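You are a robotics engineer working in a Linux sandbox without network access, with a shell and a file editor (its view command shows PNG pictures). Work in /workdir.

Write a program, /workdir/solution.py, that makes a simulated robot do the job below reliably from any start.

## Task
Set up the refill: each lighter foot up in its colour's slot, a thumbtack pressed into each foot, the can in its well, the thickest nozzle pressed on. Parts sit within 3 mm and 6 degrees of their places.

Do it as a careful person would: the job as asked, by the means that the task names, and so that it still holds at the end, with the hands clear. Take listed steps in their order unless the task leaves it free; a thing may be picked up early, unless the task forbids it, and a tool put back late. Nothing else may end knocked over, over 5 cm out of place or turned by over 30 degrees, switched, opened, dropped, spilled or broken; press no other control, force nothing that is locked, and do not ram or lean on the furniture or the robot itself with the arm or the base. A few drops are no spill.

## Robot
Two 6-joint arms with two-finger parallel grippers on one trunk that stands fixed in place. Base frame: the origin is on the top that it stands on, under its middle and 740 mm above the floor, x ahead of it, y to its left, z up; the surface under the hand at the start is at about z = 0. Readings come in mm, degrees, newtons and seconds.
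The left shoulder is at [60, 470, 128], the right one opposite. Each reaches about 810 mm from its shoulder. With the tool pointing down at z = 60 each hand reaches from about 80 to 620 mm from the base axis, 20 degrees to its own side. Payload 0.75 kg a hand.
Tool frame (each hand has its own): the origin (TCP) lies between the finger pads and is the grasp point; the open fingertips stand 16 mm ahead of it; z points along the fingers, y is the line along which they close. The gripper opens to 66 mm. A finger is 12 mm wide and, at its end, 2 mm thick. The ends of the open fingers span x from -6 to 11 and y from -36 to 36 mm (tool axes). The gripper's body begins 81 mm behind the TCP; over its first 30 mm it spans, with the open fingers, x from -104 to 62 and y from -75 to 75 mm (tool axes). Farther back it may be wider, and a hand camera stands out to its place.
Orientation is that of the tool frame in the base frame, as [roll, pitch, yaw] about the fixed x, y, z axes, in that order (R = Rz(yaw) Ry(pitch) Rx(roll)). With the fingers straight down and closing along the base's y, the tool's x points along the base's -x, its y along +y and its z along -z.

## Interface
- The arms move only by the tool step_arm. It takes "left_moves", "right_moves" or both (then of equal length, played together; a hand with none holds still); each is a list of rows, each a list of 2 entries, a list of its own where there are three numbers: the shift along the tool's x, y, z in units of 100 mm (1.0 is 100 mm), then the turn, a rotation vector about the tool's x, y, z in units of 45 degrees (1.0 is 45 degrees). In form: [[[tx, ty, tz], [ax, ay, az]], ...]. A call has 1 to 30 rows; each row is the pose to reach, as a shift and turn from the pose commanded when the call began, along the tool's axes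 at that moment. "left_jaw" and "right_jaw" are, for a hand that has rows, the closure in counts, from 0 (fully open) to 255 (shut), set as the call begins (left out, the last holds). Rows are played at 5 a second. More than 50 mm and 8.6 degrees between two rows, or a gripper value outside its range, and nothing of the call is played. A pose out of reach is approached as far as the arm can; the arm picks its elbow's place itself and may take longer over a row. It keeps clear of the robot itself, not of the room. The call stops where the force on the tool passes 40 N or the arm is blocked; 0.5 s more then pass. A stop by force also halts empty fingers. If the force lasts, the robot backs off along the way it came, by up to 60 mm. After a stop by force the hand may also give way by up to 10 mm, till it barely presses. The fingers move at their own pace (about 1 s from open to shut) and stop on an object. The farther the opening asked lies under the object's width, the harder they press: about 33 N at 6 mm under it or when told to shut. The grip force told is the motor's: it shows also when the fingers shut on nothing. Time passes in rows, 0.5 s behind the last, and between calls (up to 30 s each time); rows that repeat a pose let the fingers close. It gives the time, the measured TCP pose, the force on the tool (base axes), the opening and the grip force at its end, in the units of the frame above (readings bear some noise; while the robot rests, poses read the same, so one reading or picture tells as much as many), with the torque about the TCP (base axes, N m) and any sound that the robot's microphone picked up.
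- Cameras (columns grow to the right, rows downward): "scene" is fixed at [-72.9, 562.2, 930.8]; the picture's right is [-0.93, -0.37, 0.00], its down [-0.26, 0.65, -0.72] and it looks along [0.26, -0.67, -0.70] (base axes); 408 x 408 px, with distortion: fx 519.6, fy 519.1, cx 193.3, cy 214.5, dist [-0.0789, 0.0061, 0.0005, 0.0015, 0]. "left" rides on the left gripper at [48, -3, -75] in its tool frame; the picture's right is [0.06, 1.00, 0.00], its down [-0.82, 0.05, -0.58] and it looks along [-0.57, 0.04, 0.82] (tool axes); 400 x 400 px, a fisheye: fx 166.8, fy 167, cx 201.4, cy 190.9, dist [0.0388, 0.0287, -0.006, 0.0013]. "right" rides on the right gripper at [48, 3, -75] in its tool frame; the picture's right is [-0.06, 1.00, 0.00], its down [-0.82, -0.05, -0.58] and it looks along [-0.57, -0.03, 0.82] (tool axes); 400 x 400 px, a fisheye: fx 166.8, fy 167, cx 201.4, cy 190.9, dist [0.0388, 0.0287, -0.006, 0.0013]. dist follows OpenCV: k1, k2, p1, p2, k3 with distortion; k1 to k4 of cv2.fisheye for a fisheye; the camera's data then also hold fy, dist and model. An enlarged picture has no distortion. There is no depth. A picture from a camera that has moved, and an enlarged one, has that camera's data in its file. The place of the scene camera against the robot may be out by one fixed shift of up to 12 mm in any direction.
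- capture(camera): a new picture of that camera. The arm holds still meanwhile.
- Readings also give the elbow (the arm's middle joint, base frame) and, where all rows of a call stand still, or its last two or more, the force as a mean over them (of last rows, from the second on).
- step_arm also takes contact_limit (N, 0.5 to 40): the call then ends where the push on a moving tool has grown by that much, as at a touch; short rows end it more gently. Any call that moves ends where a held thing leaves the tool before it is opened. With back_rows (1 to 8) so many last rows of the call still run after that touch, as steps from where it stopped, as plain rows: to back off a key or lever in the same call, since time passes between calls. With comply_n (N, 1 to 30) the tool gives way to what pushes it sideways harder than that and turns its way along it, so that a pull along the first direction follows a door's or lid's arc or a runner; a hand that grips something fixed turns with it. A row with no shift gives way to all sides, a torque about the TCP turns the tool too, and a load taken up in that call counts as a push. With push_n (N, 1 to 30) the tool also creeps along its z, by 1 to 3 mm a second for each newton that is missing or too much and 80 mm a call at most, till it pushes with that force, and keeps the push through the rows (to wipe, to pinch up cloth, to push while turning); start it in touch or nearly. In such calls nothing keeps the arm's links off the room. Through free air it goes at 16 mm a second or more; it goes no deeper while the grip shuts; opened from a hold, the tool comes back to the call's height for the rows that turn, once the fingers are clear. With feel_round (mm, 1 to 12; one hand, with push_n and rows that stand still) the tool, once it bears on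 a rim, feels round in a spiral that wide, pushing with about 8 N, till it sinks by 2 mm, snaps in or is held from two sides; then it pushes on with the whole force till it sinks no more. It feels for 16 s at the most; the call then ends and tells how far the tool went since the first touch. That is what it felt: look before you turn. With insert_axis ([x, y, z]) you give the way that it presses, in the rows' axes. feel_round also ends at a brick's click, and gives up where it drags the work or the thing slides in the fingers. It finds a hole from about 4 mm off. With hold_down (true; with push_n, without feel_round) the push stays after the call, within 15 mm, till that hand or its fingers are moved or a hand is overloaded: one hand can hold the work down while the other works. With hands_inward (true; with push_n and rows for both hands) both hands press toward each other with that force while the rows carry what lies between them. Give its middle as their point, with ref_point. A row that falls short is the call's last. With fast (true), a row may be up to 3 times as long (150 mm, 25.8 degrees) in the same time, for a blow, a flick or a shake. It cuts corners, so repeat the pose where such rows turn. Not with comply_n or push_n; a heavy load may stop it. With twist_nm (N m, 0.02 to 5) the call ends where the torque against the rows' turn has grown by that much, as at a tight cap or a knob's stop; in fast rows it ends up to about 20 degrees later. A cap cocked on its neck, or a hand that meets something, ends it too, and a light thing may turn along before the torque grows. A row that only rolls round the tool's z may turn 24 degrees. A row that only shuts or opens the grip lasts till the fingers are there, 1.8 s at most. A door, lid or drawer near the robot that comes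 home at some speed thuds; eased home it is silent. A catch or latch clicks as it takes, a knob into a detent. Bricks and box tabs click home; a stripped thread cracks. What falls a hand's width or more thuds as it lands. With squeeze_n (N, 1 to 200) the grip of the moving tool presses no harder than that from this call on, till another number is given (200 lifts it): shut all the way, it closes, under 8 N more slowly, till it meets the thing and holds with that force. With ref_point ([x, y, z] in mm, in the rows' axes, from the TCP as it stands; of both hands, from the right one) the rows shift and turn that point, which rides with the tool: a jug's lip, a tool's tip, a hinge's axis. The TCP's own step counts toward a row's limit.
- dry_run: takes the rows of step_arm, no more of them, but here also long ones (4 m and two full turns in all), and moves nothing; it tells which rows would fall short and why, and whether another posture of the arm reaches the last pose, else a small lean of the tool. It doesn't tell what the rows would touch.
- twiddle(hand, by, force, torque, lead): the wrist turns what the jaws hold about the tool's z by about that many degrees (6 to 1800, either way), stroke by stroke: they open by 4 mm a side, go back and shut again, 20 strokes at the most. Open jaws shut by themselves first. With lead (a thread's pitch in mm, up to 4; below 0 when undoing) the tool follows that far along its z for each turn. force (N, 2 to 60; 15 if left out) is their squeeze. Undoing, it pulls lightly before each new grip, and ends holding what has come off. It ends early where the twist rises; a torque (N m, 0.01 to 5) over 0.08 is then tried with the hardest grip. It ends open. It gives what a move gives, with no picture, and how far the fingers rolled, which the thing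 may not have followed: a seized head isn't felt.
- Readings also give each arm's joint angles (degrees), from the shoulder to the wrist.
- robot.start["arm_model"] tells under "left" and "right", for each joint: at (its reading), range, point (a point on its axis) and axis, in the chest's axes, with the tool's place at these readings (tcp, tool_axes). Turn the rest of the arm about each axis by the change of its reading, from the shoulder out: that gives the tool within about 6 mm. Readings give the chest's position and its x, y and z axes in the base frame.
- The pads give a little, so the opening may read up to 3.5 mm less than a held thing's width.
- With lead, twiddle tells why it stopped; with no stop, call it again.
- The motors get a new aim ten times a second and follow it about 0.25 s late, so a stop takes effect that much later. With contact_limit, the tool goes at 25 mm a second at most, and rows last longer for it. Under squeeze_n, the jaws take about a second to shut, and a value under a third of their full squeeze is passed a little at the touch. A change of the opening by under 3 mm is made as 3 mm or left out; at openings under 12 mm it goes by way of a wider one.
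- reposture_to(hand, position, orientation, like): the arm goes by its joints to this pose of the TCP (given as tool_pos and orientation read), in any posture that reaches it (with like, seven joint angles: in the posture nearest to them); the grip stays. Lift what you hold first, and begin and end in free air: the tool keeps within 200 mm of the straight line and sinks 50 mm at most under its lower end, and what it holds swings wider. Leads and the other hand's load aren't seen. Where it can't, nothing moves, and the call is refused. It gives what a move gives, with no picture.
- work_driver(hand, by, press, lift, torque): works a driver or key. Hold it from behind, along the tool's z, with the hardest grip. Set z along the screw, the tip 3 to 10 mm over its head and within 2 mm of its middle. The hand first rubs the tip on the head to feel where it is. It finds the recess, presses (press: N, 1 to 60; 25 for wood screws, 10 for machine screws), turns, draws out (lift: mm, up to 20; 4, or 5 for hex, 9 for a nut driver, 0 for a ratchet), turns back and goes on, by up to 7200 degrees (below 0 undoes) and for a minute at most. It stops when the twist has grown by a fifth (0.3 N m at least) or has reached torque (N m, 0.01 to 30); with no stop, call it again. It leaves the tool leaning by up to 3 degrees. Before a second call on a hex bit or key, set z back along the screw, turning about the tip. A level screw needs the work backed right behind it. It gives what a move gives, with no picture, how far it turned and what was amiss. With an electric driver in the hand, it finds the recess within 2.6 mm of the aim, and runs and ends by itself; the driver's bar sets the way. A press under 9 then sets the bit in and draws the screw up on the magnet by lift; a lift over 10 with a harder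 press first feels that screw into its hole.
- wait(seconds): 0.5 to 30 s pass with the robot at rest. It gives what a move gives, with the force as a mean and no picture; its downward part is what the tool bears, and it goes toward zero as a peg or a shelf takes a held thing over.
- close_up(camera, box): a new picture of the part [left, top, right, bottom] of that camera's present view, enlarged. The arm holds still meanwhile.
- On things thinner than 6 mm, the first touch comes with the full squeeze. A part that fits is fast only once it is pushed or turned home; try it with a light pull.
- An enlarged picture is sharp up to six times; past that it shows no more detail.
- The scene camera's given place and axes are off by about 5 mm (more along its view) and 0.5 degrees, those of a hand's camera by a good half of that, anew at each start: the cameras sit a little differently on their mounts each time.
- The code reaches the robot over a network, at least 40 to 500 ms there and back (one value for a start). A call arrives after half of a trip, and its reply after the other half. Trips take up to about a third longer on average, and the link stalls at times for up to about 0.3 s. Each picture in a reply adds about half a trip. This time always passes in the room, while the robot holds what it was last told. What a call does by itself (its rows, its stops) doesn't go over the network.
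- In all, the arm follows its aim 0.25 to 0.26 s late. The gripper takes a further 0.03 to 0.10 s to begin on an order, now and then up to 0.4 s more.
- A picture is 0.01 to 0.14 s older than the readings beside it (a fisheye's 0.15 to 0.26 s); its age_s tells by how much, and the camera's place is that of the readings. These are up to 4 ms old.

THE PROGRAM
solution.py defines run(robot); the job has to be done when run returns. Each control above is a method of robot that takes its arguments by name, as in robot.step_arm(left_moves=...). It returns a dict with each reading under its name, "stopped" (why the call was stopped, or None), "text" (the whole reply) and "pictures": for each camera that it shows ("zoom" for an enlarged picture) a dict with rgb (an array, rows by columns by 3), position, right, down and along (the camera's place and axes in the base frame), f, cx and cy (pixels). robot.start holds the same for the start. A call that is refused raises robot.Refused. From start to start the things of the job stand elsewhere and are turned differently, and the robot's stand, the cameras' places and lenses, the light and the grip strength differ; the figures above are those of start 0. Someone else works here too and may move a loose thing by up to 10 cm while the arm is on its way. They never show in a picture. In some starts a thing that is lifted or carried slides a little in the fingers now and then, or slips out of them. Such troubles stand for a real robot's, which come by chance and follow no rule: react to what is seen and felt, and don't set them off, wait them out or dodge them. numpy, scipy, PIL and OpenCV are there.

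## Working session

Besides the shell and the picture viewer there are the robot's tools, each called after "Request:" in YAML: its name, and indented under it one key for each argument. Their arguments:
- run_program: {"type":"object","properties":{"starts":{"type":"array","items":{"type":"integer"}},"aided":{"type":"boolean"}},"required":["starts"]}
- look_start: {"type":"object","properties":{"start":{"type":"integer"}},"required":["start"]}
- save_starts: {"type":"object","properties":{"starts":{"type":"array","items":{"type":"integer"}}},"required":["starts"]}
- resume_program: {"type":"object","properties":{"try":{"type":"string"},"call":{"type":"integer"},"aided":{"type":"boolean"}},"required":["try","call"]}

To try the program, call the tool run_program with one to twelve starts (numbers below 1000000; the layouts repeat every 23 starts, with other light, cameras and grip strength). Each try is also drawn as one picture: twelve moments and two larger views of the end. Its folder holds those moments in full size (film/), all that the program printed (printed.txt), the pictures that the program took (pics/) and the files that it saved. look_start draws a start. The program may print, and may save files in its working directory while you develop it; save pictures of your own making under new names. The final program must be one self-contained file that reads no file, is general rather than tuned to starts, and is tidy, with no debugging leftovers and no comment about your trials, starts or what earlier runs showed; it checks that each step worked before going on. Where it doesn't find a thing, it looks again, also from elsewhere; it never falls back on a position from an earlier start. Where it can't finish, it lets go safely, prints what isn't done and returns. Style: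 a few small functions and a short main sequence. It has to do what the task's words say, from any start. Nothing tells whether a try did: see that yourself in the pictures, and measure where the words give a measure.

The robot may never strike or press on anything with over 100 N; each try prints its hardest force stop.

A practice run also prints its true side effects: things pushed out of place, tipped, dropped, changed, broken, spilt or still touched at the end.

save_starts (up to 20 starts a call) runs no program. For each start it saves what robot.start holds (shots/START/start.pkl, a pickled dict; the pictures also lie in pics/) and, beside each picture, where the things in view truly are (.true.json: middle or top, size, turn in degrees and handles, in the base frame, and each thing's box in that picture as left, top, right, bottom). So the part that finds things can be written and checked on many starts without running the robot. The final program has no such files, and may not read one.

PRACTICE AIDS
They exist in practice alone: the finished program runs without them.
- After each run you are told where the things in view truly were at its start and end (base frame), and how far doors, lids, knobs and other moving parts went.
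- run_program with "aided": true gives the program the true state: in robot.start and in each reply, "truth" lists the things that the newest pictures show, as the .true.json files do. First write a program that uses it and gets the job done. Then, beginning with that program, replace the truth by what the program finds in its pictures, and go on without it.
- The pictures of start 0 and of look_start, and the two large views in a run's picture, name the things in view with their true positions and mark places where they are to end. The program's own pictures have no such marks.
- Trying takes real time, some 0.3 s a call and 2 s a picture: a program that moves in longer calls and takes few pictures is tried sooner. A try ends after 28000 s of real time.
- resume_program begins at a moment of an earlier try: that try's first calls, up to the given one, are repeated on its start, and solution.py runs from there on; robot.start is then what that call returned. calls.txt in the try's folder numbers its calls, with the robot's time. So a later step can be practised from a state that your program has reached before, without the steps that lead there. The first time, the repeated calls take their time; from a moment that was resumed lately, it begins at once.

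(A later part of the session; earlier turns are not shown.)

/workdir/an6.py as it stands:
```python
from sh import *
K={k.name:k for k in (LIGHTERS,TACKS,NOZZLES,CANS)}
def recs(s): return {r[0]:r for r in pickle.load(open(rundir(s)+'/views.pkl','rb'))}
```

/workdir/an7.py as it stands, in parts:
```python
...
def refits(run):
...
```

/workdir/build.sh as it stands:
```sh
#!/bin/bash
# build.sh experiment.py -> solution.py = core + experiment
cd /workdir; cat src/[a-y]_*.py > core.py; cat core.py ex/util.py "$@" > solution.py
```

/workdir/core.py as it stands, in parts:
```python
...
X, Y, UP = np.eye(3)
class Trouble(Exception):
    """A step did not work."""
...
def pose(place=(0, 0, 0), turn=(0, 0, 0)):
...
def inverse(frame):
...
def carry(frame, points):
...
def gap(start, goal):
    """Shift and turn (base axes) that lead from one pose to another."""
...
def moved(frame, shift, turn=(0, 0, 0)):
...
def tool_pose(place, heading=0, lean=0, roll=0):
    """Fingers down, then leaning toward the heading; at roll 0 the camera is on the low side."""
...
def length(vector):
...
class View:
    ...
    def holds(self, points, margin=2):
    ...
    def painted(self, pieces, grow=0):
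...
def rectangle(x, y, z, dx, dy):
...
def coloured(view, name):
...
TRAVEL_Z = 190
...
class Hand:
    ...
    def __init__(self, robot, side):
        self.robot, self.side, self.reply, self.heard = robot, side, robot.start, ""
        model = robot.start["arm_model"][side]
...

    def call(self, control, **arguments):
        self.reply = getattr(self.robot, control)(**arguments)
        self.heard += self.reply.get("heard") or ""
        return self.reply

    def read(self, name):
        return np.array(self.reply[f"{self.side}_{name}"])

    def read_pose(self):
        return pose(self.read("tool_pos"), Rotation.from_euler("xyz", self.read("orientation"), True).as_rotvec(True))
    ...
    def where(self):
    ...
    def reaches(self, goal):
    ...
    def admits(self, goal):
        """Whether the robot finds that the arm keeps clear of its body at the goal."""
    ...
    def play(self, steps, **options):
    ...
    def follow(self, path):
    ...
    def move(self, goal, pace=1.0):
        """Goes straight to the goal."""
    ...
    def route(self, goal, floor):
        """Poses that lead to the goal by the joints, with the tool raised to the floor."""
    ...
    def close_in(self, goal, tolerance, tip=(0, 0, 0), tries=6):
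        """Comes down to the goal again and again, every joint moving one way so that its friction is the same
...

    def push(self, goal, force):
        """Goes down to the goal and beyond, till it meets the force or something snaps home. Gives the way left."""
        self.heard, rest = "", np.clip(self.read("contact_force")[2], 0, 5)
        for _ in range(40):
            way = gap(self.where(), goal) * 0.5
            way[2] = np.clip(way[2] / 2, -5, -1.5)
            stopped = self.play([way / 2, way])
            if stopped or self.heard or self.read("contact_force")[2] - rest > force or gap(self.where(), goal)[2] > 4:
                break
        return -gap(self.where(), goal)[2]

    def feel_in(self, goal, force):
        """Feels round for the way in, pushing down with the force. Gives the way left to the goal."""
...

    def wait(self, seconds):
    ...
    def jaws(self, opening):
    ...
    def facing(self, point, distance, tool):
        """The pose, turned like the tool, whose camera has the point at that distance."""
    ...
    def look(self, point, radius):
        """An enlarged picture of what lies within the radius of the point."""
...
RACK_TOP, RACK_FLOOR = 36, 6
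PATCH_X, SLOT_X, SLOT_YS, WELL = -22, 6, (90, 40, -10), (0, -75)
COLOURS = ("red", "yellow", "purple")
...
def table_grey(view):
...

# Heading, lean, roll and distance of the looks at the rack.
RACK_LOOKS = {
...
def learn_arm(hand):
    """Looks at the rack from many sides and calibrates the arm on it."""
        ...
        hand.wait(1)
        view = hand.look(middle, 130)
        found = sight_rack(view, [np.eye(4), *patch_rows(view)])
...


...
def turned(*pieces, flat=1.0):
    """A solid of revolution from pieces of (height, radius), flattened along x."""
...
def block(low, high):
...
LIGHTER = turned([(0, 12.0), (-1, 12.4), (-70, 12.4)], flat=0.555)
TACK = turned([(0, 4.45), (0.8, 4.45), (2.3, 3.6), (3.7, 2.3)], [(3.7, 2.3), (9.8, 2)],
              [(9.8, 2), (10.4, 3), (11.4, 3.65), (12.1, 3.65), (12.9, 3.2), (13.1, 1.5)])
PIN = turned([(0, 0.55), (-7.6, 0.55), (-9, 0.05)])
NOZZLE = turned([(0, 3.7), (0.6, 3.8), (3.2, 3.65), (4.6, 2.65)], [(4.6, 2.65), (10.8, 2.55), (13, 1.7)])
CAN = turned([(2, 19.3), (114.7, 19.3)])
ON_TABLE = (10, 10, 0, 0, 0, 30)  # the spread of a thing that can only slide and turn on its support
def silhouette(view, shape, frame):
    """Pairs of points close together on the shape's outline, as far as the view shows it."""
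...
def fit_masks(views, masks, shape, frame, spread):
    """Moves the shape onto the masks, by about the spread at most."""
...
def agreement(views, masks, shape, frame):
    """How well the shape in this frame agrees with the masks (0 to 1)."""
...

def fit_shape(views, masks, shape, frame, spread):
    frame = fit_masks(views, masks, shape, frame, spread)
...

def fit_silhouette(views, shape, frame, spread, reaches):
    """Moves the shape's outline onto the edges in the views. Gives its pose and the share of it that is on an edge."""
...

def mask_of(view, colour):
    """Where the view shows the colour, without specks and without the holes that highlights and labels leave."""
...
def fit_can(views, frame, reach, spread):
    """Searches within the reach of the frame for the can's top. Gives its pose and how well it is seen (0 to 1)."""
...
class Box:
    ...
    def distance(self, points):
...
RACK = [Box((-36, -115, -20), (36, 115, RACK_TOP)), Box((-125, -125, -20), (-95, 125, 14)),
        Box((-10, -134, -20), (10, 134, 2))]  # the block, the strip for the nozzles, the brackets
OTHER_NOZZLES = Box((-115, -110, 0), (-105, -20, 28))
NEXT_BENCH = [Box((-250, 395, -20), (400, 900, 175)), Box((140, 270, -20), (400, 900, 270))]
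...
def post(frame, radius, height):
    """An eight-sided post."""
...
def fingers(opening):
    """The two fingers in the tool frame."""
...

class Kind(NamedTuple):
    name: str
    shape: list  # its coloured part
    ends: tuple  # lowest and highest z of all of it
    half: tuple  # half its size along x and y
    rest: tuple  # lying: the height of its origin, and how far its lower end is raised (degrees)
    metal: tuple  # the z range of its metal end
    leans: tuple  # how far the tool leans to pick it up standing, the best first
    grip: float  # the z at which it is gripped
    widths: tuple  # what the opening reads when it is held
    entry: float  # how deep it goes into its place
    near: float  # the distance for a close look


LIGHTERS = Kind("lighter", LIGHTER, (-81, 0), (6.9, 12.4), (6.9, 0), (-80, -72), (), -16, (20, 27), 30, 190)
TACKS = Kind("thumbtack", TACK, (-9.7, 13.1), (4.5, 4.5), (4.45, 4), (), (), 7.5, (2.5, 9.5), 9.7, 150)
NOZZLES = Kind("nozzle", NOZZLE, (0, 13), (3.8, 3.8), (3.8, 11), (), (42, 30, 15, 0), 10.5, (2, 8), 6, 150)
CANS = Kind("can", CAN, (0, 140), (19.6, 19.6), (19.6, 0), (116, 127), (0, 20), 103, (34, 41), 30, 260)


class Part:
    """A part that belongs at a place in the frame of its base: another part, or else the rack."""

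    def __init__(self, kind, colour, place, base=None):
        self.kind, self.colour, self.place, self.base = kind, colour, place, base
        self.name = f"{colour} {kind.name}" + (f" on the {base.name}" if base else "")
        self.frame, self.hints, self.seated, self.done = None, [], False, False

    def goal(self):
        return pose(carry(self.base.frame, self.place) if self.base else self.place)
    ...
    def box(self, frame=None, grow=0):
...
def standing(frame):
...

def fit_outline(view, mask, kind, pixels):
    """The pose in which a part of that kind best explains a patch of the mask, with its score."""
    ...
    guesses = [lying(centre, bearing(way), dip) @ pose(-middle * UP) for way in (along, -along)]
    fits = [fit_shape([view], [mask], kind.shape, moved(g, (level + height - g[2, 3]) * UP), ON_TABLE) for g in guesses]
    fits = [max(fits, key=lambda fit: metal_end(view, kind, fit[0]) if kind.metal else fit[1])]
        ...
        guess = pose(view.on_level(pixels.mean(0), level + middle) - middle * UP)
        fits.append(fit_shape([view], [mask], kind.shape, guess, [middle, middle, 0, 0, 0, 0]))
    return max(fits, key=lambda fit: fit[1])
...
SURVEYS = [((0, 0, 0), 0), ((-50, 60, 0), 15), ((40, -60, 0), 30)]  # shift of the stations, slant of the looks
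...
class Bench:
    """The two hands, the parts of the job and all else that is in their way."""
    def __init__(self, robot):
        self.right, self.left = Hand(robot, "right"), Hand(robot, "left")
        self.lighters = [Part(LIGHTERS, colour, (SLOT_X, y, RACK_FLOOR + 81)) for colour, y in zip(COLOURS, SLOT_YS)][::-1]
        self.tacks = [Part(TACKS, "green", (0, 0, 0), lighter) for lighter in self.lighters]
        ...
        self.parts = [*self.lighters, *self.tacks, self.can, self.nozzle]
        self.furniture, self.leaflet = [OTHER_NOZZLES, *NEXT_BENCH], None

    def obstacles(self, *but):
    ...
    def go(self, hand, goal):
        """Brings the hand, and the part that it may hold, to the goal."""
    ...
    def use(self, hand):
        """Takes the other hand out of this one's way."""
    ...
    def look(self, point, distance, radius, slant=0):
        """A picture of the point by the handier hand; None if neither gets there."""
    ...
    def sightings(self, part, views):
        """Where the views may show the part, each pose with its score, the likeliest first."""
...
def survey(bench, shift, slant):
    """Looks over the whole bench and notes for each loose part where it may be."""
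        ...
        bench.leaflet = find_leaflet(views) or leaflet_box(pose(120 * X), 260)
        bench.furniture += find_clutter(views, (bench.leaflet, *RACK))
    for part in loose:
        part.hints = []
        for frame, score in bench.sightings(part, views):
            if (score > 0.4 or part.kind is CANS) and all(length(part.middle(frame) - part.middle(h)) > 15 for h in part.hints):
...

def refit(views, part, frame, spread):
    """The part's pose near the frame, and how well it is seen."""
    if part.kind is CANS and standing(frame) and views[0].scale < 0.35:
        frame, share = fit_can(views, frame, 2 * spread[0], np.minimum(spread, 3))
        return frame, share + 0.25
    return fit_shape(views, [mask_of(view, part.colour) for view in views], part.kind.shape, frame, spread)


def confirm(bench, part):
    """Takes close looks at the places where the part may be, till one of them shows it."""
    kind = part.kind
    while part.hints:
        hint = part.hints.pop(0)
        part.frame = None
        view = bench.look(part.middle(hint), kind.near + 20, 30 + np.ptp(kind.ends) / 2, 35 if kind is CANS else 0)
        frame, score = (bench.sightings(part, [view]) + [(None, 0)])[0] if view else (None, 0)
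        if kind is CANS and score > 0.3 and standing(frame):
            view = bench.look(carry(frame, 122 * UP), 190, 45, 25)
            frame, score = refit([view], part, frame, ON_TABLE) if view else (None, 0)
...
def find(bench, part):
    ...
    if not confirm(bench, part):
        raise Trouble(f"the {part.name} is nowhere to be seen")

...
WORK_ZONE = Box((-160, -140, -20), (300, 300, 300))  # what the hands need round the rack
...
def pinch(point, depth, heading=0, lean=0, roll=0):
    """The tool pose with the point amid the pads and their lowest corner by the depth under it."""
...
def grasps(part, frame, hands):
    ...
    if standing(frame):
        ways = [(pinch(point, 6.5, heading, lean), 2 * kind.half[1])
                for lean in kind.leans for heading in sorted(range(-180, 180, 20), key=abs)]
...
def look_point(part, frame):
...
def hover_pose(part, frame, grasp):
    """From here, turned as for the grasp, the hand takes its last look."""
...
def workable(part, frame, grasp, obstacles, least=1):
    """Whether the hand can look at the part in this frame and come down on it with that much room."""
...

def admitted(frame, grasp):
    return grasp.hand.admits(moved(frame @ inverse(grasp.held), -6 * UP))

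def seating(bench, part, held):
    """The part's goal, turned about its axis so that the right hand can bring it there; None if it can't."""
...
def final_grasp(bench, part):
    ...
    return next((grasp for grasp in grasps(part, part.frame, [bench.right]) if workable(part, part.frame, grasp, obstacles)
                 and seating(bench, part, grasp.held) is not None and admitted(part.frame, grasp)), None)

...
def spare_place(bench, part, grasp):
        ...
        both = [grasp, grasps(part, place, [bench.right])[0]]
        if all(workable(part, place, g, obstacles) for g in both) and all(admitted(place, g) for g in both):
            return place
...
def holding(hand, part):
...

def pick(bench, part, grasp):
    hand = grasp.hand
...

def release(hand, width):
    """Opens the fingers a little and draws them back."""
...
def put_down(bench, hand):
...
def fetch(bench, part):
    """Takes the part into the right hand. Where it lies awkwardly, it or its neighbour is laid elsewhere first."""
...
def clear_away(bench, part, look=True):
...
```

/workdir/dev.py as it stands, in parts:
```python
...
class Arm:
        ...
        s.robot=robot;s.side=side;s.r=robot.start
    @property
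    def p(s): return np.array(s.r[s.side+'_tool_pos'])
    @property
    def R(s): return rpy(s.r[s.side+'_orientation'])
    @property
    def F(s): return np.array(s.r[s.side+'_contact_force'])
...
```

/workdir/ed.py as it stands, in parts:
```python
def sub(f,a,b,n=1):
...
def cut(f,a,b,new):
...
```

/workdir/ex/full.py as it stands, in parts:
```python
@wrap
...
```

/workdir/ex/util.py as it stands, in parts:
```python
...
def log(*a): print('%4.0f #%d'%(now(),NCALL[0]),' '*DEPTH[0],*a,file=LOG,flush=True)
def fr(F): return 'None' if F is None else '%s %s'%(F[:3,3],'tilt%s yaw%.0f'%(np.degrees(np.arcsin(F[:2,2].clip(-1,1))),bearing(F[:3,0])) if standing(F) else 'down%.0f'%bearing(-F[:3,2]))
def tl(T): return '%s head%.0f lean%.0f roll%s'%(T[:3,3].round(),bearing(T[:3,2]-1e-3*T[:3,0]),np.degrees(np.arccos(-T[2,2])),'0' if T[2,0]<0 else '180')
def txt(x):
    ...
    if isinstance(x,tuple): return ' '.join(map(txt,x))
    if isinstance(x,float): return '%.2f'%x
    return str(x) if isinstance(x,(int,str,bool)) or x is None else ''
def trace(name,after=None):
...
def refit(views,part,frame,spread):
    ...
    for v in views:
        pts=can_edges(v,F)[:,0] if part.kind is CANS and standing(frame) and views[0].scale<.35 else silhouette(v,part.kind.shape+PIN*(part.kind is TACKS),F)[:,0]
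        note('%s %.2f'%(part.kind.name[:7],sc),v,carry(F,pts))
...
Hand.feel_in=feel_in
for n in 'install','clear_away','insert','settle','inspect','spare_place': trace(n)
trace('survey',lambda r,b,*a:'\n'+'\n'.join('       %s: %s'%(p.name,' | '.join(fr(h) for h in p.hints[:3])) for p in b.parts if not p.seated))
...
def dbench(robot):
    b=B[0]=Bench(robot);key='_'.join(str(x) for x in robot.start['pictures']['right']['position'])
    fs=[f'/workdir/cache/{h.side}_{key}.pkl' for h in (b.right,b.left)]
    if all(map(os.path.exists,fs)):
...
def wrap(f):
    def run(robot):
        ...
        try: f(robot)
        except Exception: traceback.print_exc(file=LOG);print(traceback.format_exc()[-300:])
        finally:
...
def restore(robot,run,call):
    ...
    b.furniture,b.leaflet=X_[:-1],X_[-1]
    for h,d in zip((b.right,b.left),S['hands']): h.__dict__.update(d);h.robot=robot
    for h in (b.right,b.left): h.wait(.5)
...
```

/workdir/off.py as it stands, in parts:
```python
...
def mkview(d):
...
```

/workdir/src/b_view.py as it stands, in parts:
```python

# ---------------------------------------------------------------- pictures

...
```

View /workdir/tmp/a.png

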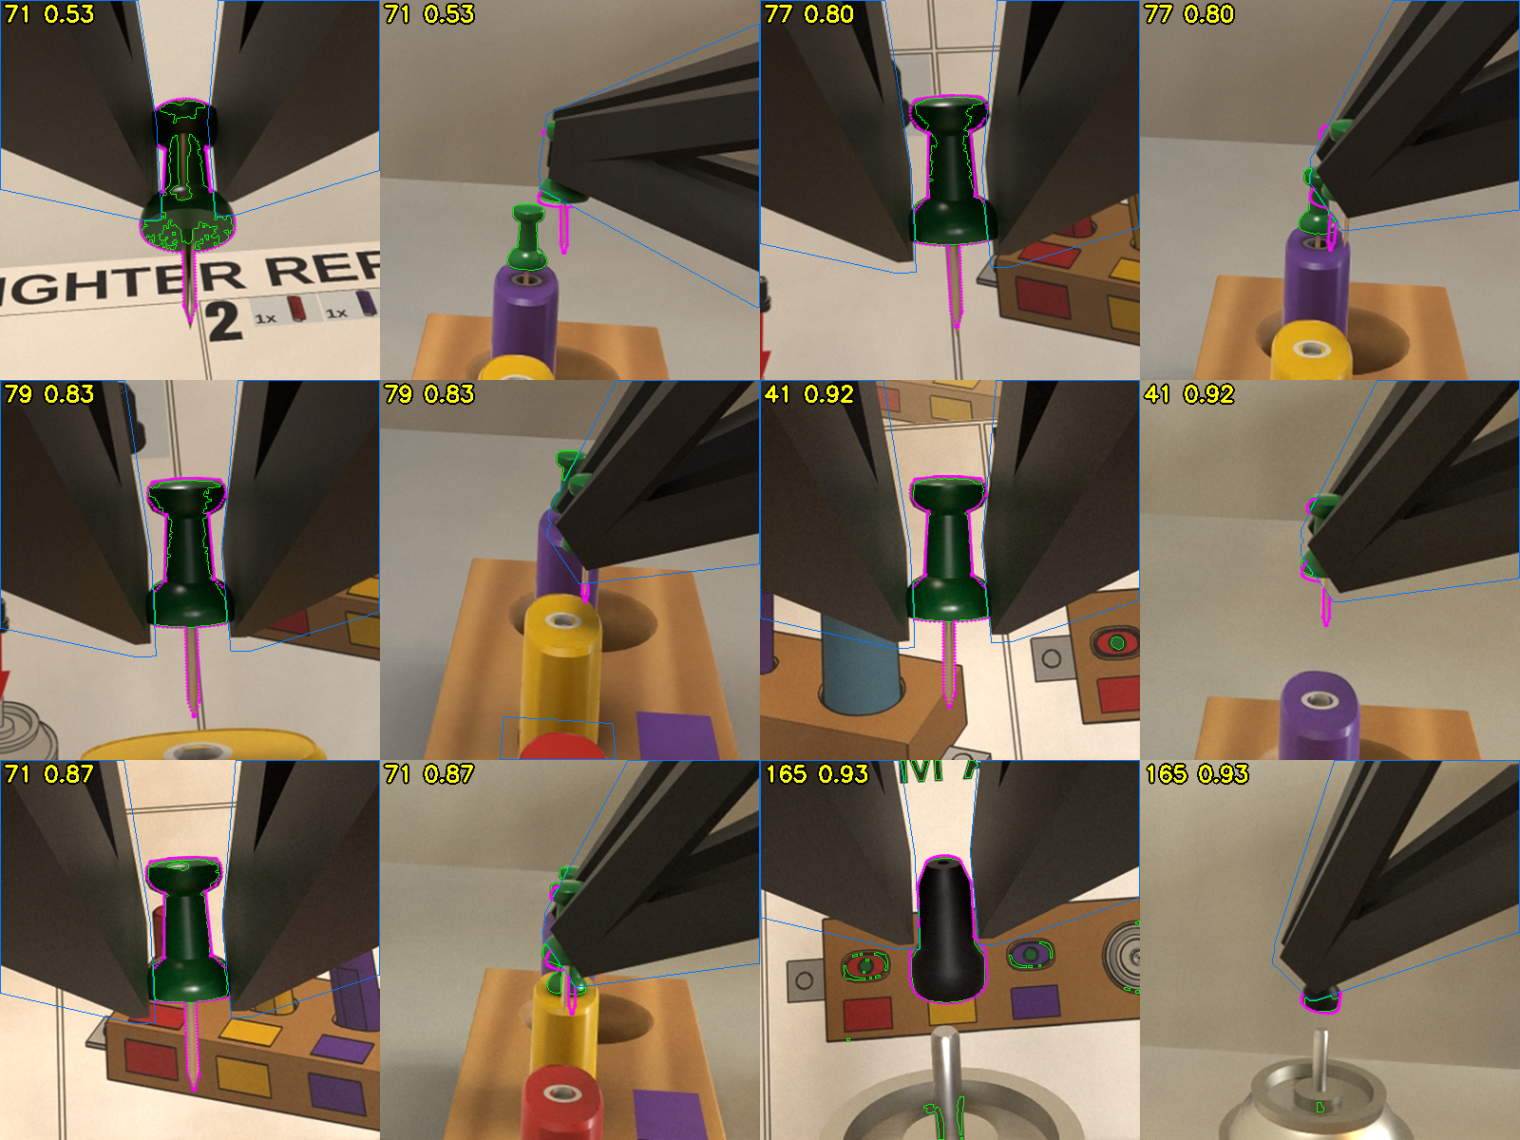

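```bash
cd /workdir && cat > an11.py <<'E'
from an7 import *
def pin_search(views,frame):
    ray=frame[:3,3]-views[0].camera[:3,3];shifts=np.arange(-5,5,.15)[:,None]*ray/length(ray);v=views[1]
    pts=carry(frame,np.linspace(-7.5,-2.5,14)[:,None]*UP)+shifts[:,None]
    l,c,r=(v.sample(v.pixels(pts+s*v.camera[:3,0])) for s in (-1,0,1))
    ridge=np.sqrt(np.maximum(((c-l)*(c-r)).sum(-1),0))
    sc=np.percentile(ridge,35,axis=1)
    return moved(frame,shifts[np.argmax(sc)]),sc
ims=[]
for run in sys.argv[1:]:
  for k,views,part,frame,spread,F,sc in refits(run):
    if len(views)<2 or part.kind is not TACKS or spread[0]!=3 or F[2,3]<95: continue
    G=fit_masks(views[:1],[mask_of(views[0],'green')],TACK,frame,(1,1,2,2,3,0))
    H,sc=pin_search(views,G);v=views[1]
    c=v.pixels(carry(frame,-2*UP)).astype(int);im=np.clip(v.rgb*(170./np.mean(v.grey)),0,255).astype(np.uint8).copy()
    for z in (-10.5,-11.5): cv2.circle(im,tuple(v.pixels(carry(H,z*UP)).round().astype(int)),1,(255,0,255),-1)
    im=cv2.resize(im[c[1]-70:c[1]+70,c[0]-70:c[0]+70][::-1,::-1],(300,300),interpolation=cv2.INTER_CUBIC)
    cv2.polylines(im,[np.c_[np.linspace(0,299,len(sc)),299-np.minimum(sc,60)].astype(np.int32)],False,(255,255,0))
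    cv2.putText(im,'%d %.1f s%.0f'%(k,(H-frame)[0,3],sc.max()),(4,22),0,.7,(255,255,0),2);ims.append(im)
save('tmp/a.png',tile(ims,4,300))
E
rm -f tmp/a.png; python an11.py runs/033_start1 runs/033_start7
```

```text
(no output)
```

View /workdir/tmp/a.png

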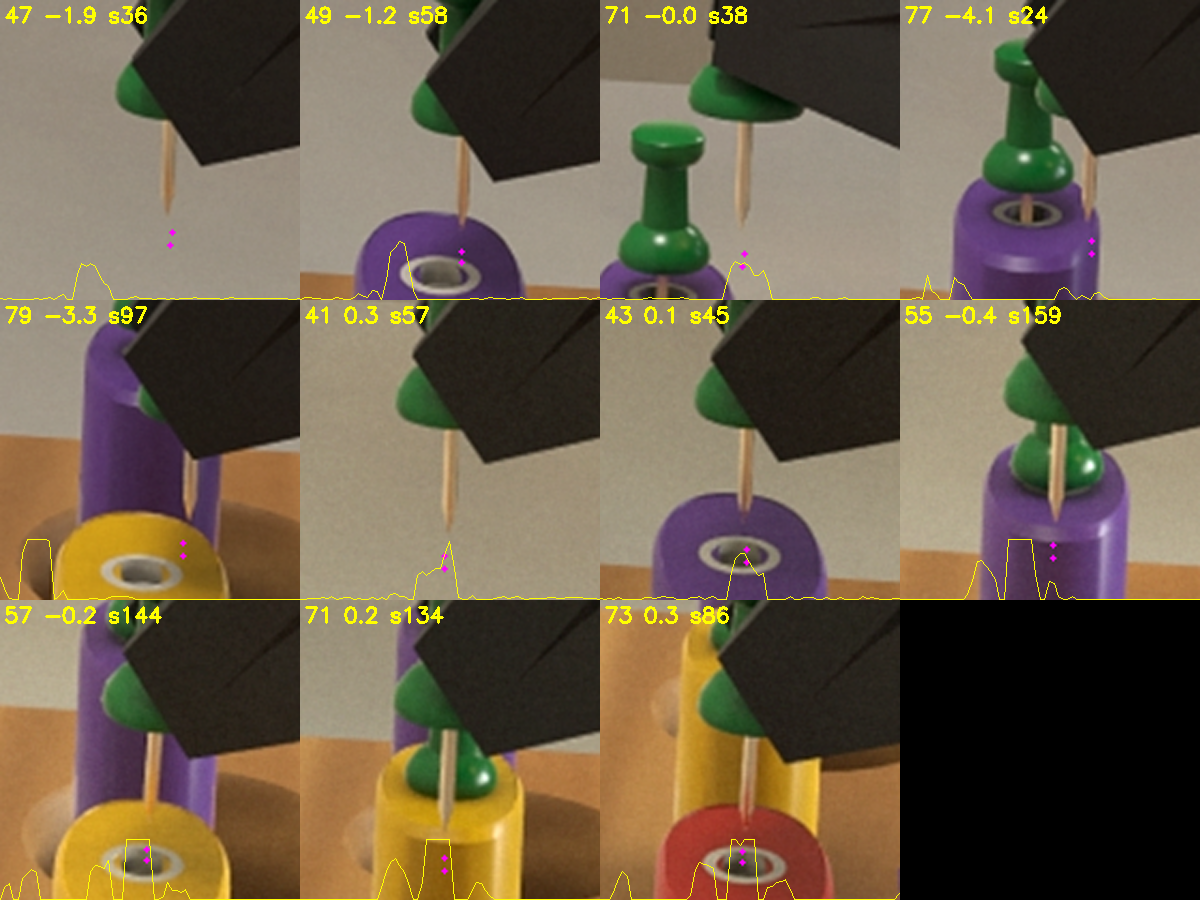

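```bash
cd /workdir && python - <<'E'
from ed import *
# hand
cut('c_hand.py','    def call(self','    def read(self','''    def call(self, control, **arguments):
        try:
            self.reply = getattr(self.robot, control)(**arguments)
        except self.robot.Refused as refusal:
            raise Trouble(f"the {self.side} arm refused: {refusal}") from refusal
        self.sounds += [self.reply["heard"]] if self.reply.get("heard") else []
        return self.reply

''')
sub('c_hand.py','self.reply, self.heard = robot, side, robot.start, ""','self.reply, self.sounds = robot, side, robot.start, []')
cut('c_hand.py','    def push(','    def feel_in','''    def push(self, goal, force):
        """Goes down to the goal and beyond, till it meets the force or something snaps home. Gives the way left."""
        rest = np.clip(self.read("contact_force")[2], 0, 5)
        for _ in range(40):
            way = gap(self.where(), goal)
            step = np.r_[way[:2] / 2 * (length(way[:2]) > 0.7), np.clip(way[2] / 4, -5, -1.5), 0, 0, 0]
            stopped = self.play([step / 2, step]) or self.reply.get("heard")
            if stopped or self.read("contact_force")[2] - rest > force or gap(self.where(), goal)[2] > 4:
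                break
        return -gap(self.where(), goal)[2]

''')
# rack: a wide first look
sub('d_rack.py','view = hand.look(middle, 130)','view = hand.look(middle, 130 if sightings else 220)')
sub('d_rack.py','# Heading, lean, roll','''def slot_colours(views):
    """The colours of the patches beside the slots."""
    shown = {(colour, y): sum(np.sum(coloured(view, colour) & view.painted([rectangle(PATCH_X, y, RACK_TOP, 14, 24)])) for view in views)
             for colour in COLOURS for y in SLOT_YS}
    return max(itertools.permutations(COLOURS), key=lambda order: sum(shown[pair] for pair in zip(order, SLOT_YS)))


# Heading, lean, roll''')
sub('d_rack.py','-22, 6, (90, 40, -10), (0, -75)','-22, 6, (-10, 40, 90), (0, -75)')
# shapes
sub('e_shape.py','CAN = turned([(2, 19.3), (114.7, 19.3)])','LABEL, CAN = turned([(2, 19.3), (114.7, 19.3)]), turned([(0, 19.4), (117.8, 19.4)])')
cut('e_shape.py','def fit_shape','def fit_silhouette','')
sub('e_shape.py','def mask_of','''def find_pin(front, side, frame):
    """Slides a thumbtack along the front view's ray till its pin lies on a thin streak in the side view."""
    ray = frame[:3, 3] - front.camera[:3, 3]
    shifts = np.arange(-6, 6, 0.15)[:, None] * ray / length(ray)
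    pins = carry(frame, np.linspace(-7.5, -3, 14)[:, None] * UP) + shifts[:, None]
    left, middle, right = (side.sample(side.pixels(pins + across * side.camera[:3, 0])) for across in (-1, 0, 1))
    streak = np.percentile(np.sqrt(((middle - left) * (middle - right)).sum(-1).clip(0)), 35, axis=1)
    return moved(frame, shifts[np.argmax(gaussian_filter1d(streak, 2))]) if streak.max() > 10 else frame


def mask_of''')
# kinds
cut('g_find.py','class Kind','class Part','''class Kind(NamedTuple):
    name: str
    shape: list  # its coloured part
    outline: list  # what gives it sharp edges
    ends: tuple  # lowest and highest z of all of it
    half: tuple  # half its size along x and y
    rest: tuple  # lying: the height of its origin, and how far its lower end is raised (degrees)
    metal: tuple  # the z range of its metal end
    leans: tuple  # how far the tool leans to pick it up standing, the best first
    grip: float  # the z at which it is gripped
    widths: tuple  # what the opening reads when it is held
    entry: float  # how deep it goes into its place
    near: float  # the distance for a close look


LIGHTERS = Kind("lighter", LIGHTER, LIGHTER, (-81, 0), (6.9, 12.4), (6.9, 0), (-80, -72), (), -16, (20, 27), 30, 190)
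TACKS = Kind("thumbtack", TACK, TACK + PIN, (-9, 13.1), (4.5, 4.5), (4.45, 4), (), (), 7.5, (2.5, 9.5), 9, 150)
NOZZLES = Kind("nozzle", NOZZLE, NOZZLE, (0, 13), (3.8, 3.8), (3.8, 11), (), (0, 15, 30, 42), 11, (2, 8), 6, 150)
CANS = Kind("can", LABEL, CAN, (0, 140), (19.6, 19.6), (19.6, 0), (116, 127), (0, 20), 101, (34, 41), 30, 260)


''')
cut('g_find.py','        self.name = f"','        self.frame, self.hints','')
sub('g_find.py','    def goal(self):','''    @property
    def name(self):
        return f"{self.colour} {self.kind.name}" + (f" on the {self.base.name}" if self.base else "")

    def goal(self):''')
sub('g_find.py','def fit_outline','''def fit_patch(view, mask, kind, frame, spread=ON_TABLE):
    frame = fit_masks([view], [mask], kind.shape, frame, spread)
    return frame, agreement([view], [mask], kind.shape, frame)


def fit_outline''')
sub('g_find.py','fit_shape([view], [mask], kind.shape, moved(g, (level + height - g[2, 3]) * UP), ON_TABLE)','fit_patch(view, mask, kind, moved(guess, (level + height - guess[2, 3]) * UP))')
sub('g_find.py','for g in guesses]','for guess in guesses]')
sub('g_find.py','fit_shape([view], [mask], kind.shape, guess, [middle, middle, 0, 0, 0, 0])','fit_patch(view, mask, kind, guess, (middle, middle, 0, 0, 0, 0))')
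# bench
sub('h_bench.py','for colour, y in zip(COLOURS, SLOT_YS)][::-1]','for colour, y in zip(COLOURS, SLOT_YS)]')
sub('h_bench.py','self.furniture, self.leaflet = [OTHER_NOZZLES, *NEXT_BENCH], None','self.furniture, self.leaflet = [OTHER_NOZZLES, *NEXT_BENCH], None\n        self.missed = []  # tool poses in which a grasp has failed')
sub('h_bench.py','''(bench.leaflet, *RACK))
''','''(bench.leaflet, *RACK))
        for lighter, colour in zip(bench.lighters, slot_colours(views)):
            lighter.colour = colour
''')
cut('h_bench.py','def refit','def confirm','''def refit(views, part, frame, spread):
    """The part's pose near the frame, and how well it is seen."""
    kind = part.kind
    if kind is CANS and standing(frame):
        frame, share = (fit_can(views, frame, 2 * spread[0], np.minimum(spread, 3)) if views[0].scale < 0.35
                        else fit_silhouette(views, CAN, frame, spread, (10, 6, 4, 3, 2)))
        return frame, share + 0.25
    masks = [mask_of(view, part.colour) for view in views]
    if kind is TACKS and len(views) == 2 and not part.seated:
        frame = find_pin(*views, fit_masks(views[:1], masks[:1], TACK, frame, np.divide(spread, 2)))
    else:
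        frame = fit_masks(views, masks, kind.shape, frame, spread)
    if len(views) == 2:
        frame = fit_silhouette(views, kind.outline, frame, spread, (6, 4, 3, 2))[0]
    return frame, agreement(views, masks, kind.shape, frame)


''')
sub('h_bench.py','''        raise Trouble(f"the {part.name} is nowhere''','''        raise Lost(f"the {part.name} is nowhere''')
sub('a_base.py','''

# ----''','''

class Lost(Trouble):
    """A part can't be found."""


# ----''')
# grasp
sub('i_grasp.py','pinch(point, 6.5, heading, lean)','pinch(point, 4.5, heading, lean)')
cut('i_grasp.py','def admitted','def seating','''def admitted(bench, frame, grasp):
    """Whether the grasp hasn't failed here before, and the robot itself has nothing against it."""
    tool = frame @ inverse(grasp.held)
    return all(length(gap(tool, missed)) > 5 for missed in bench.missed) and grasp.hand.admits(moved(tool, -6 * UP))


''')
s=open('src/i_grasp.py').read().replace('admitted(part.frame','admitted(bench, part.frame').replace('admitted(place','admitted(bench, place');open('src/i_grasp.py','w').write(s)
cut('i_grasp.py','def pick','def release','''def last_look(bench, part, grasp):
    """Hovers over the part and finds it once more."""
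    hand, kind, frame = grasp.hand, part.kind, part.frame
    hand.jaws(66)
    bench.go(hand, hover_pose(part, frame, grasp))
    hand.wait(1)
    upright_can = kind is CANS and standing(frame)
    view = hand.look(look_point(part, frame), 45 if upright_can else 12 + np.ptp(kind.ends) / 2)
    found, score = refit([view], part, frame, ON_TABLE)
    rival = 0 if upright_can else max([0] + [fit[1] for fit in bench.sightings(part, [view])])
    if score < max(0.65, rival - 0.04) or length(gap(frame, found)) > 15 or not workable(part, found, grasp, bench.obstacles(part), -5):
        raise Trouble(f"the {part.name} isn't as it was")
    part.frame, part.hints = found, [found]


def pick(bench, part, grasp):
    hand = grasp.hand
    bench.use(hand)
    bench.missed.append(part.frame @ inverse(grasp.held))
    last_look(bench, part, grasp)
    tool = part.frame @ inverse(grasp.held)
    hand.jaws(grasp.opening)
    hand.move(moved(tool, 45 * UP))
    hand.move(moved(tool, 15 * UP), 0.6)
    hand.close_in(moved(tool, 4 * UP), 0.8 if grasp.opening < 30 else 1.5)
    hand.move(moved(hand.where(), (tool[2, 3] - 1 - hand.where()[2, 3]) * UP), 0.3)
    hand.jaws(0)
    hand.part, hand.grasp = part, grasp
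    hand.held = moved(grasp.held, (inverse(hand.where()) @ part.frame - grasp.held)[:3, 3] * [1, 0, 1])
    hand.move(moved(hand.where(), 45 * UP), 0.6)
    if not holding(hand, part):
        raise Trouble(f"the {part.name} isn't in the hand")
    bench.missed.pop()


''')
E
cat > src/j_seat.py <<'E'


# ---------------------------------------------------------------- putting a part into its place

IN_HAND, IN_RACK, ON_BASE = (3, 1.5, 3, 3, 12, 0), (2, 2, 2, 0.3, 0.3, 3), (2, 2, 3, 4, 4, 0)  # spreads of a pose


def watch(bench, part):
    """Brings the left camera to where it sees the part's place from the side."""
    hand, point = bench.left, carry(part.goal(), max(0, part.kind.ends[1] - 40) * UP)
    goals = [hand.facing(point, distance, tool_pose(point, -90, 53)) for distance in range(220, 400, 30)]
    bench.go(hand, next((goal for goal in goals if hand.reaches(goal)), goals[-1]))
    hand.wait(1)
    bench.right.wait(0.5)


def measure(bench, part, frame, spread):
    """The part's pose near the frame as both hands' cameras see it; None if they don't."""
    height, radius = {"lighter": (-30, 55), "can": (122, 30) if part.seated else (70, 85)}.get(part.kind.name, (5, 18))
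    views = [hand.look(carry(frame, height * UP), radius) for hand in (bench.right, bench.left)]
    views[1].covers += views[0].covers + [other.box(grow=1).corners for other in bench.parts
                                          if other.seated and other.frame[1, 3] > frame[1, 3] + 20]
    for view in views if part.kind is LIGHTERS else ():
        y = part.place[1]
        view.covers.append(np.array(rectangle(PATCH_X, y, RACK_TOP, 20, 30)))
        if part.seated and view.camera[2, 2] > -0.9:
            view.covers.append(block((SLOT_X - 8, y - 14, 10), (SLOT_X + 8, y + 14, RACK_TOP + 2)))
    frame, score = refit(views, part, frame, spread)
    return frame if score > 0.55 else None


def aim(bench, part, goal):
    """Brings the held part just over its goal, by the cameras. Gives the goal as they see it."""
    hand, kind = bench.right, part.kind
    bench.go(hand, moved(goal, (kind.entry + 14) * UP) @ inverse(hand.held))
    watch(bench, part)
    if part.base:
        frame = measure(bench, part.base, part.base.frame, IN_RACK)
        if frame is None:
            raise Trouble(f"the {part.base.name} isn't in its place")
        goal = moved(goal, (carry(frame, part.place) - goal[:3, 3]) * [1, 1, 0])
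    over, end = moved(goal, (kind.entry + 3) * UP), kind.ends[0] * UP
    for _ in range(4):
        frame = measure(bench, part, hand.where() @ hand.held, IN_HAND)
        if frame is None or not holding(hand, part):
            raise Trouble(f"the {part.name} doesn't sit well in the hand")
        hand.held = inverse(hand.where()) @ frame
        if length((carry(frame, end) - carry(over, end)) * [1, 1, 0.3]) < 1.3 * kind.leeway and frame[2, 2] > 0.997:
            break
        hand.close_in(over @ inverse(hand.held), kind.leeway, carry(hand.held, end), 8)
    return goal


def insert(bench, part):
    """Lowers the held part into its place. Where it stops short, it is lifted and aimed anew."""
    hand, kind = bench.right, part.kind
    for _ in range(8):
        goal = seating(bench, part, hand.held)
        if goal is None:
            break
        tool = aim(bench, part, goal) @ inverse(hand.held)
        left = hand.push(tool, 6)
        if part.base is None and left > 6:
            left = hand.feel_in(tool, 9)
        elif kind is TACKS and left < kind.entry - 2:
            left = hand.push(tool, 10)
        if left < 0.6 * kind.entry and holding(hand, part):
            part.frame, part.seated = moved(goal, left * UP), True
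            return release(hand, 2 * kind.half[1])
        hand.move(moved(hand.where(), 15 * UP), 0.5)
    raise Trouble(f"the {part.name} doesn't go in")


def inspect(bench, part):
    """Looks at the seated part with both cameras. Tells whether it sits where it should."""
    hand, lighter = bench.right, part.kind is LIGHTERS
    top = part.frame[:3, 3] if lighter else look_point(part, part.frame)
    hand.jaws(66)
    for heading, lean in ((0, -11.5 if lighter else 30), (20, 10), (-20, 20)):
        bench.go(hand, hand.facing(top, 160, tool_pose(top, heading, lean)))
        watch(bench, part)
        frame = measure(bench, part, part.frame, ON_BASE if part.base else IN_RACK)
        if frame is not None:
            part.frame = frame
            return length(frame[:3, 3] - part.goal()[:3, 3]) < 2.5 and frame[2, 2] > np.cos(np.radians(5))
    part.seated, part.frame = False, None
    raise Trouble(f"the {part.name} isn't in its place")


def settle(bench, part):
    """Grips the seated part from straight above, which squares it, and pushes it home."""
    hand, kind, goal = bench.right, part.kind, part.goal()
    height = -4 if kind is LIGHTERS else kind.grip
    point = carry(part.frame, height * UP)
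    point[:2] = (point[:2] + goal[:2, 3]) / 2
    tool = pinch(point, 4.5, 90 if kind is LIGHTERS else 0)
    bench.rest(bench.left)
    hand.jaws(2 * kind.half[0] + 16)
    bench.go(hand, moved(tool, 45 * UP))
    hand.move(moved(tool, 15 * UP), 0.6)
    hand.close_in(tool, 0.7)
    hand.jaws(0)
    hand.push(moved(tool, (goal[2, 3] - part.frame[2, 3]) * UP), 32 if part.base else 4)
    release(hand, 2 * kind.half[0])


def finish(bench, part):
    """Sees to it that the seated part is square and home. A thumbtack and the nozzle are heard to snap home."""
    inspect(bench, part)
    for attempt in range(3):
        settle(bench, part)
        part.done = inspect(bench, part) and (part.base is None or "snap" in bench.right.sounds or attempt == 2)
        if part.done:
            return
    raise Trouble(f"the {part.name} doesn't sit right")
E
cat > src/k_main.py <<'E'


# ---------------------------------------------------------------- the job

def prepare(bench):
    """Calibrates both arms on the rack and looks over the bench."""
    for hand in (bench.right, bench.left):
        hand.base = bench.right.base if hand is bench.left else pose((-330, 170, 0))
        learn_arm(hand)
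        hand.follow(hand.route(hand.base @ hand.home, TRAVEL_Z))


def let_go(bench):
    """Lays down what a hand still holds. A part that it has lost over its place may have gone in."""
    for hand in (bench.right, bench.left):
        hand.wait(0.5)
        part = hand.part
        if part and holding(hand, part):
            put_down(bench, hand)
        elif part:
            hand.part = None
            if length((hand.where() @ hand.held)[:2, 3] - part.goal()[:2, 3]) < 5:
                part.frame, part.seated = part.goal(), True


def install(bench, part):
    can = bench.can
    for _ in range(6):
        try:
            let_go(bench)
            if not can.seated and part is not can and (can.frame is None or WORK_ZONE.distance(can.middle()) < 0):
                clear_away(bench, can)
            if not part.seated:
                fetch(bench, part)
                bench.right.sounds = []
                insert(bench, part)
            return finish(bench, part)
        except Trouble as trouble:
            print(f"At the {part.name}: {trouble}.")
            if isinstance(trouble, Lost):
                return


def recheck(bench, part):
    try:
        part.done = part.done and inspect(bench, part)
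    except Trouble:
        part.done = False


def withdraw(bench):
    for step in (let_go, lambda b: b.rest(b.left), lambda b: b.rest(b.right)):
        try:
            step(bench)
        except Trouble as trouble:
            print(f"At the end: {trouble}.")


def job(bench):
    base = bench.right.base
    bench.furniture += post(base @ pose((60, -470, 0)), 103, 22) + post(base @ pose((60, -470, 0)), 75, 200) + post(base, 58, 900)
    survey(bench, *SURVEYS[0])
    work(bench)


def work(bench):
    for _ in range(2):
        for part in bench.parts:
            if not part.done and (part.base is None or part.base.done):
                install(bench, part)
        withdraw(bench)
        for part in bench.parts:
            recheck(bench, part)
        if all(part.done for part in bench.parts):
            break
    withdraw(bench)
    print("Not done:", [part.name for part in bench.parts if not part.done])
E
python - <<'E'
from ed import *
sub('g_find.py','    near: float','    leeway: float  # how exactly it has to be aimed\n    near: float')
for a,b in (('30, 190)','30, 0.9, 190)'),('9, 150)','9, 0.6, 150)'),('6, 150)','6, 0.4, 150)'),('30, 260)','30, 0.8, 260)')): sub('g_find.py',a,b)
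sub('ex/util.py',"'install','clear_away','insert','settle','inspect','spare_place'","'install','clear_away','insert','settle','inspect','spare_place','withdraw'")
sub('ex/util.py',"silhouette(v,part.kind.shape+PIN*(part.kind is TACKS),F)[:,0]","silhouette(v,part.kind.outline,F)[:,0]")
sub('ex/util.py',"def fr(F)","""_print=print
def print(*a,**k):
    if k: _print(*a,**k)
    else: log('PRINT',*a)
def fr(F)""")
sub('ex/util.py',"if isinstance(x,float): return '%.2f'%x","if isinstance(x,float): return '%.2f'%x\n    if isinstance(x,np.bool_): return str(x)")
sub('ex/util.py',"print(traceback.format_exc()[-300:])","_print(traceback.format_exc()[-300:])")
sub('ex/util.py',"h.__dict__.update(d);h.robot=robot","h.__dict__.update(d);h.robot=robot;h.sounds=[]")
sub('ex/util.py',"    X_=[]","    for p,c in zip(b.lighters,COLOURS[::-1]): p.colour=c\n    X_=[]")
E
./build.sh ex/full.py; python -m pyflakes core.py 2>/dev/null | head; python -c "import core"; grep -n "heard" core.py; cat an1.py | head -30
```

```text
219:        self.sounds += [self.reply["heard"]] if self.reply.get("heard") else []
339:            stopped = self.play([step / 2, step]) or self.reply.get("heard")
1271:    """Sees to it that the seated part is square and home. A thumbtack and the nozzle are heard to snap home."""
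from off import *
import time
def load(s):
    L,HH,n=pickle.load(open(sorted(glob.glob(f'runs/02[35]_start{s}/log.pkl'))[-1],'rb'));V=[]
    for side,p,d,T in L:
        v=mkview(d);v.fingers=[carry(T,f) for f in fingers(66)];v.side=side;v.scale=length(p-v.camera[:3,3])/v.lens[0,0]*1.1;V.append(v)
    for side in('left','right'):
        g=np.median([table_grey(v) for v in V if v.side==side],0)
        for v in V:
            if v.side==side: v.grey=g
    return V,HH
if __name__=='__main__':
  for s in map(int,sys.argv[1:]):
    t=time.time();V,HH=load(s);lf=find_leaflet(V);e=inverse(lf.into)@pose((-60,0,-150));B=HH[0]['base']
    cov=[lf.corners];rej=[Box((-45,-575,-9),(165,-365,130),B,0),Box((-65,-65,-9),(65,65,130),B),NEXT_BENCH]
    cl=find_clutter(V,cov+[b.corners for b in RACK])
    print(s,'leaf',e[:2,3].round(),round(bearing(e[:3,1])-90),'clutter',[inverse(b.into)[:2,3].round().tolist()+b.half[:2].round().tolist() for b in cl])
    for k,c in [(LIGHTERS,c) for c in COLOURS]+[(TACKS,'green'),(NOZZLES,'black'),(CANS,'blue')]:
        p=Part(k,c);F=sorted([f for v in V for f in spot(v,p,cov) if f[1]>.5 and all(b.distance(p.middle(f[0]))>0 for b in rej+cl)],key=lambda f:-f[1]);G=[];rej+=[p.box(F[0][0],2)] if k is LIGHTERS else []
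        for f,sc in F:
            m=p.middle(f);txt='%.2f/%s'%(sc,'up' if f[2,2]>.7 else round(bearing(-f[:3,2])))
            for g in G:
                if length(g[0]-m)<15: g.append(txt);break
            else: G.append([m,txt])
        print('  ',c[0],' | '.join('%d,%d,%d '%tuple(g[0].round())+' '.join(g[1:4]) for g in G[:5]))Traceback (most recent call last):
  File "<string>", line 1, in <module>
    import core
  File "/workdir/core.py", line 721, in <module>
    TACKS = Kind("thumbtack", TACK, TACK + PIN, (-9, 13.1), (4.5, 4.5), (4.45, 4), (), (), 7.5, (2.5, 9.5), 9, 0.6, 0.4, 150)
TypeError: Kind.__new__() takes 14 positional arguments but 15 were given
```

```bash
cd /workdir && python - <<'E'
from ed import *
sub('g_find.py','9, 0.6, 0.4, 150)','9, 0.6, 150)');sub('g_find.py','11, (2, 8), 6, 150)','11, (2, 8), 6, 0.4, 150)')
E
./build.sh ex/full.py; cat > an12.py <<'E'
# offline bench for a start from the stored survey
from off import *
import time,os,core
np.set_printoptions(precision=0)
def load(s):
    L,HH,n=pickle.load(open(sorted(glob.glob(f'runs/02[35]_start{s}/log.pkl'))[-1],'rb'));V=[]
    for side,p,d,T in L:
        v=mkview(d);v.covers=[carry(T,f) for f in fingers(66)];v.side=side;v.scale=length(p-v.camera[:3,3])/v.lens[0,0]*1.1;V.append(v)
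    for side in('left','right'):
        g=np.median([table_grey(v) for v in V if v.side==side],0)
        for v in V:
            if v.side==side: v.grey=g
    return V
def bench(s):
    S=pickle.load(open(f'shots/{s}/start.pkl','rb'))
    class R: start=S
    b=Bench(R);key='_'.join(str(x) for x in S['pictures']['right']['position'])
    for h in (b.right,b.left):
        h.faults,h.base=pickle.load(open(f'cache/{h.side}_{key}.pkl','rb'));h.admits=lambda g:True
    base=b.right.base
    b.furniture += post(base @ pose((60, -470, 0)), 103, 22) + post(base @ pose((60, -470, 0)), 75, 200) + post(base, 58, 900)
    return b
def surveyed(s):
    b=bench(s);V=load(s);it=iter(V);b.look=lambda *a:next(it,None);sc={}
    f=b.sightings
    def sg(p,v): r=f(p,v);sc[p]=r;return r
    b.sightings=sg
    def cf(bb,p): p.frame=p.hints[0] if p.hints else None
    core.confirm=cf;core.STATIONS=[(0,0,0)]*len(V);survey(b,(0,0,0),0);return b,sc
if __name__=='__main__':
  for s in map(int,sys.argv[1:]):
    t=time.time();b,sc=surveyed(s);o=[]
    for p in b.parts:
        R=sc[p]
        if not R: o.append(p.colour[0]+' none');continue
        same=[(f,x) for f,x in R if length(p.middle(f)-p.middle())<15]
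        o.append('%s%s'%(p.colour[0],p.middle()[:2].astype(int))+'/'.join('%d%s'%(x*100,'u' if standing(f) else '' if f[:3,2]@p.frame[:3,2]>0 else 'R') for f,x in same[:3])+(' alt%d'%(100*max([0]+[x for f,x in R if length(p.middle(f)-p.middle())>15])) if p.kind is NOZZLES else ''))
    print(s,'%.0fs'%(time.time()-t),' '.join(o).replace('[ ','[').replace('  ',' '),flush=True)
    pickle.dump(([(p.colour,p.frame) for p in b.parts],b.furniture,b.leaflet),open(f'cache/layout{s}.pkl','wb'))
E
export OMP_NUM_THREADS=1; (python an12.py 0 1 2 3 4 5 6 7 8 9 > tmp/o1.txt 2>&1 &  python an12.py 10 11 12 13 14 15 16 17 18 19 > tmp/o2.txt 2>&1; wait); cat tmp/o1.txt tmp/o2.txt
```

```text
0 4s p[-26 -213]93/90/86 y[-139 -189]97/94/94 r[ 44 -193]89/84 g[-184 176]82/80/75R g[-188 102]82/75/74 g[63 23]65/64 b[-100  0]65u b[ 7 -59]66/45 alt66
1 4s p[-70 -191]96/95/92 y[-157 -194]96/96/93 r[ 66 -263]85 g[-142 118]84/82/75 g[-88 160]82/79/76 g[ 82 -176]75/71R b[75 22]20u b[-74 -336]71u/58u alt63
2 4s p[-50 -261]96/93 y[-139 -229]97/95 r[ 63 -210]91/90 g[-184  98]77/71R/68 g[-200  45]76/67/66R g[112 -126]66/62 b[83 -79]61u b[ 5 -58]66/47 alt57
3 4s p[-38 -236]96/96/92 y[-171 -114]93/91/45R r[ 36 -197]85/80 g[-56 134]79/76R/76 g[86 109]69/67/62 g[-134 303]66/61R b[-125 200]93u/90u/81u b[62 -79]63/45u/38u alt54
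4 5s p[-83 -257]97/95 y[-158 -178]96/93/92 r[ 4 -231]91/89 g[-185 138]82/79/78 g[-64 60]78/72/70R g[-43 203]76/73 b[-77 141]88u/85u/83u b[ 34 -274]70/60u alt65
5 5s p[-45 -254]95/95 y[-182 -133]96/94/93 r[ 29 -164]94/92/89 g[-161 175]86/78/74R g[-20 189]81/78/71 g[-133 -305]79/70 b[-62 -112]92u/78u b[-141 -12]64u/62u/48u alt52
Traceback (most recent call last):
  File "/workdir/an12.py", line 36, in <module>
    same=[(f,x) for f,x in R if length(p.middle(f)-p.middle())<15]
                                                   ~~~~~~~~^^
  File "/workdir/core.py", line 741, in middle
    return carry(self.frame if frame is None else frame, np.mean(self.kind.ends) * UP)
  File "/workdir/core.py", line 35, in carry
    return np.asarray(points, float) @ frame[:3, :3].T + frame[:3, 3]
                                       ~~~~~^^^^^^^^
TypeError: 'NoneType' object is not subscriptable
10 5s p[-55 -239]96/96 y[-194 -114]93/91/87 r[ 24 -266]96/90 g[-62 -171]82/80R/76 g[-1 224]79/77 g[77 -80]76/75R b[-74 200]95u/90u/85u b[-196  58]70u/66u/53u alt54
11 4s p[-76 -246]95 y[-230 -170]97/96/94 r[ 7 -259]93/85 g[40 195]83/78/78 g[-112 188]83/76/75 g[-249  4]73/67 b[71 -87]79u/66u b[-170 -114]77/69/62 alt63
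12 4s p[-28 -211]95/94/87 y[-208 -143]97/94/93 r[ 55 -242]85 g[-229  0]82/73/70R g[-131 214]81/69R/66R g[-204 -34]77/71/69R b[-45 208]83u/42u/37u b[-169 -42]68u/53u/52u alt49
13 5s p[-74 -254]96/91 y[-135 -209]96/96 r[ 31 -248]87/87 g[-38 206]79/66R/62 g[-252 -133]79/72 g[ 38 -156]78/73R/64 b[-69 106]86u/82u/49u b[49 67]72/72/61 alt66
14 5s p[-45 -189]95/92/89 y[-184 -159]94/89/84 r[ 7 -257]90/88 g[-14 180]88/83/80 g[-178 189]82/80/76 g[-232 150]82/82/79 b[-179  24]92u/50u/46u b[-161 -61]52u/41u/39u alt46
15 4s p[-24 -236]93/92 y[-119 -225]96 r[ 64 -203]92/87 g[-145 179]82/78/77 g[ 54 -125]79/73R g[-74 -116]79/77/70R b[-47 220]91u/44u b[79 51]66/60 alt65
16 4s p[-170 -170]97/95/92 y[-231 -128]96/92/88 r[-42 -182]92/91/87 g[73 186]82/77R g[-163 223]76/72 g[67 24]74/69 b[-58 -43]90u/84u/9u b[ 73 -148]59u/51u alt52
17 5s p[-33 -239]96/95/89 y[-227 -109]95/88 r[ 35 -208]93/91/87 g[-83 17]82/80/75 g[-69 252]81/73 g[-71 -80]76/75/74 b[-68 94]75u/69u/59u b[-113 158]75/75/73 alt62
18 5s p[-31 -203]96/90/87 y[-160 -206]83/82 r[102 -227]85/84 g[ 26 -198]84/80/79 g[-218 104]82/82R/77 g[108 -39]69/66 b[-178 -44]83u/39u/35u b[80 -20]66/63 alt51
19 4s p[-48 -202]95/91/78 y[-222 -120]83/81/80 r[ 88 -156]84/81 g[51 234]79/67 g[ 2 -132]72/69/60R g[96 21]63/63R b[-239  95]94u/92u/90u b[ 26 -240]71/67/57u alt42
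```

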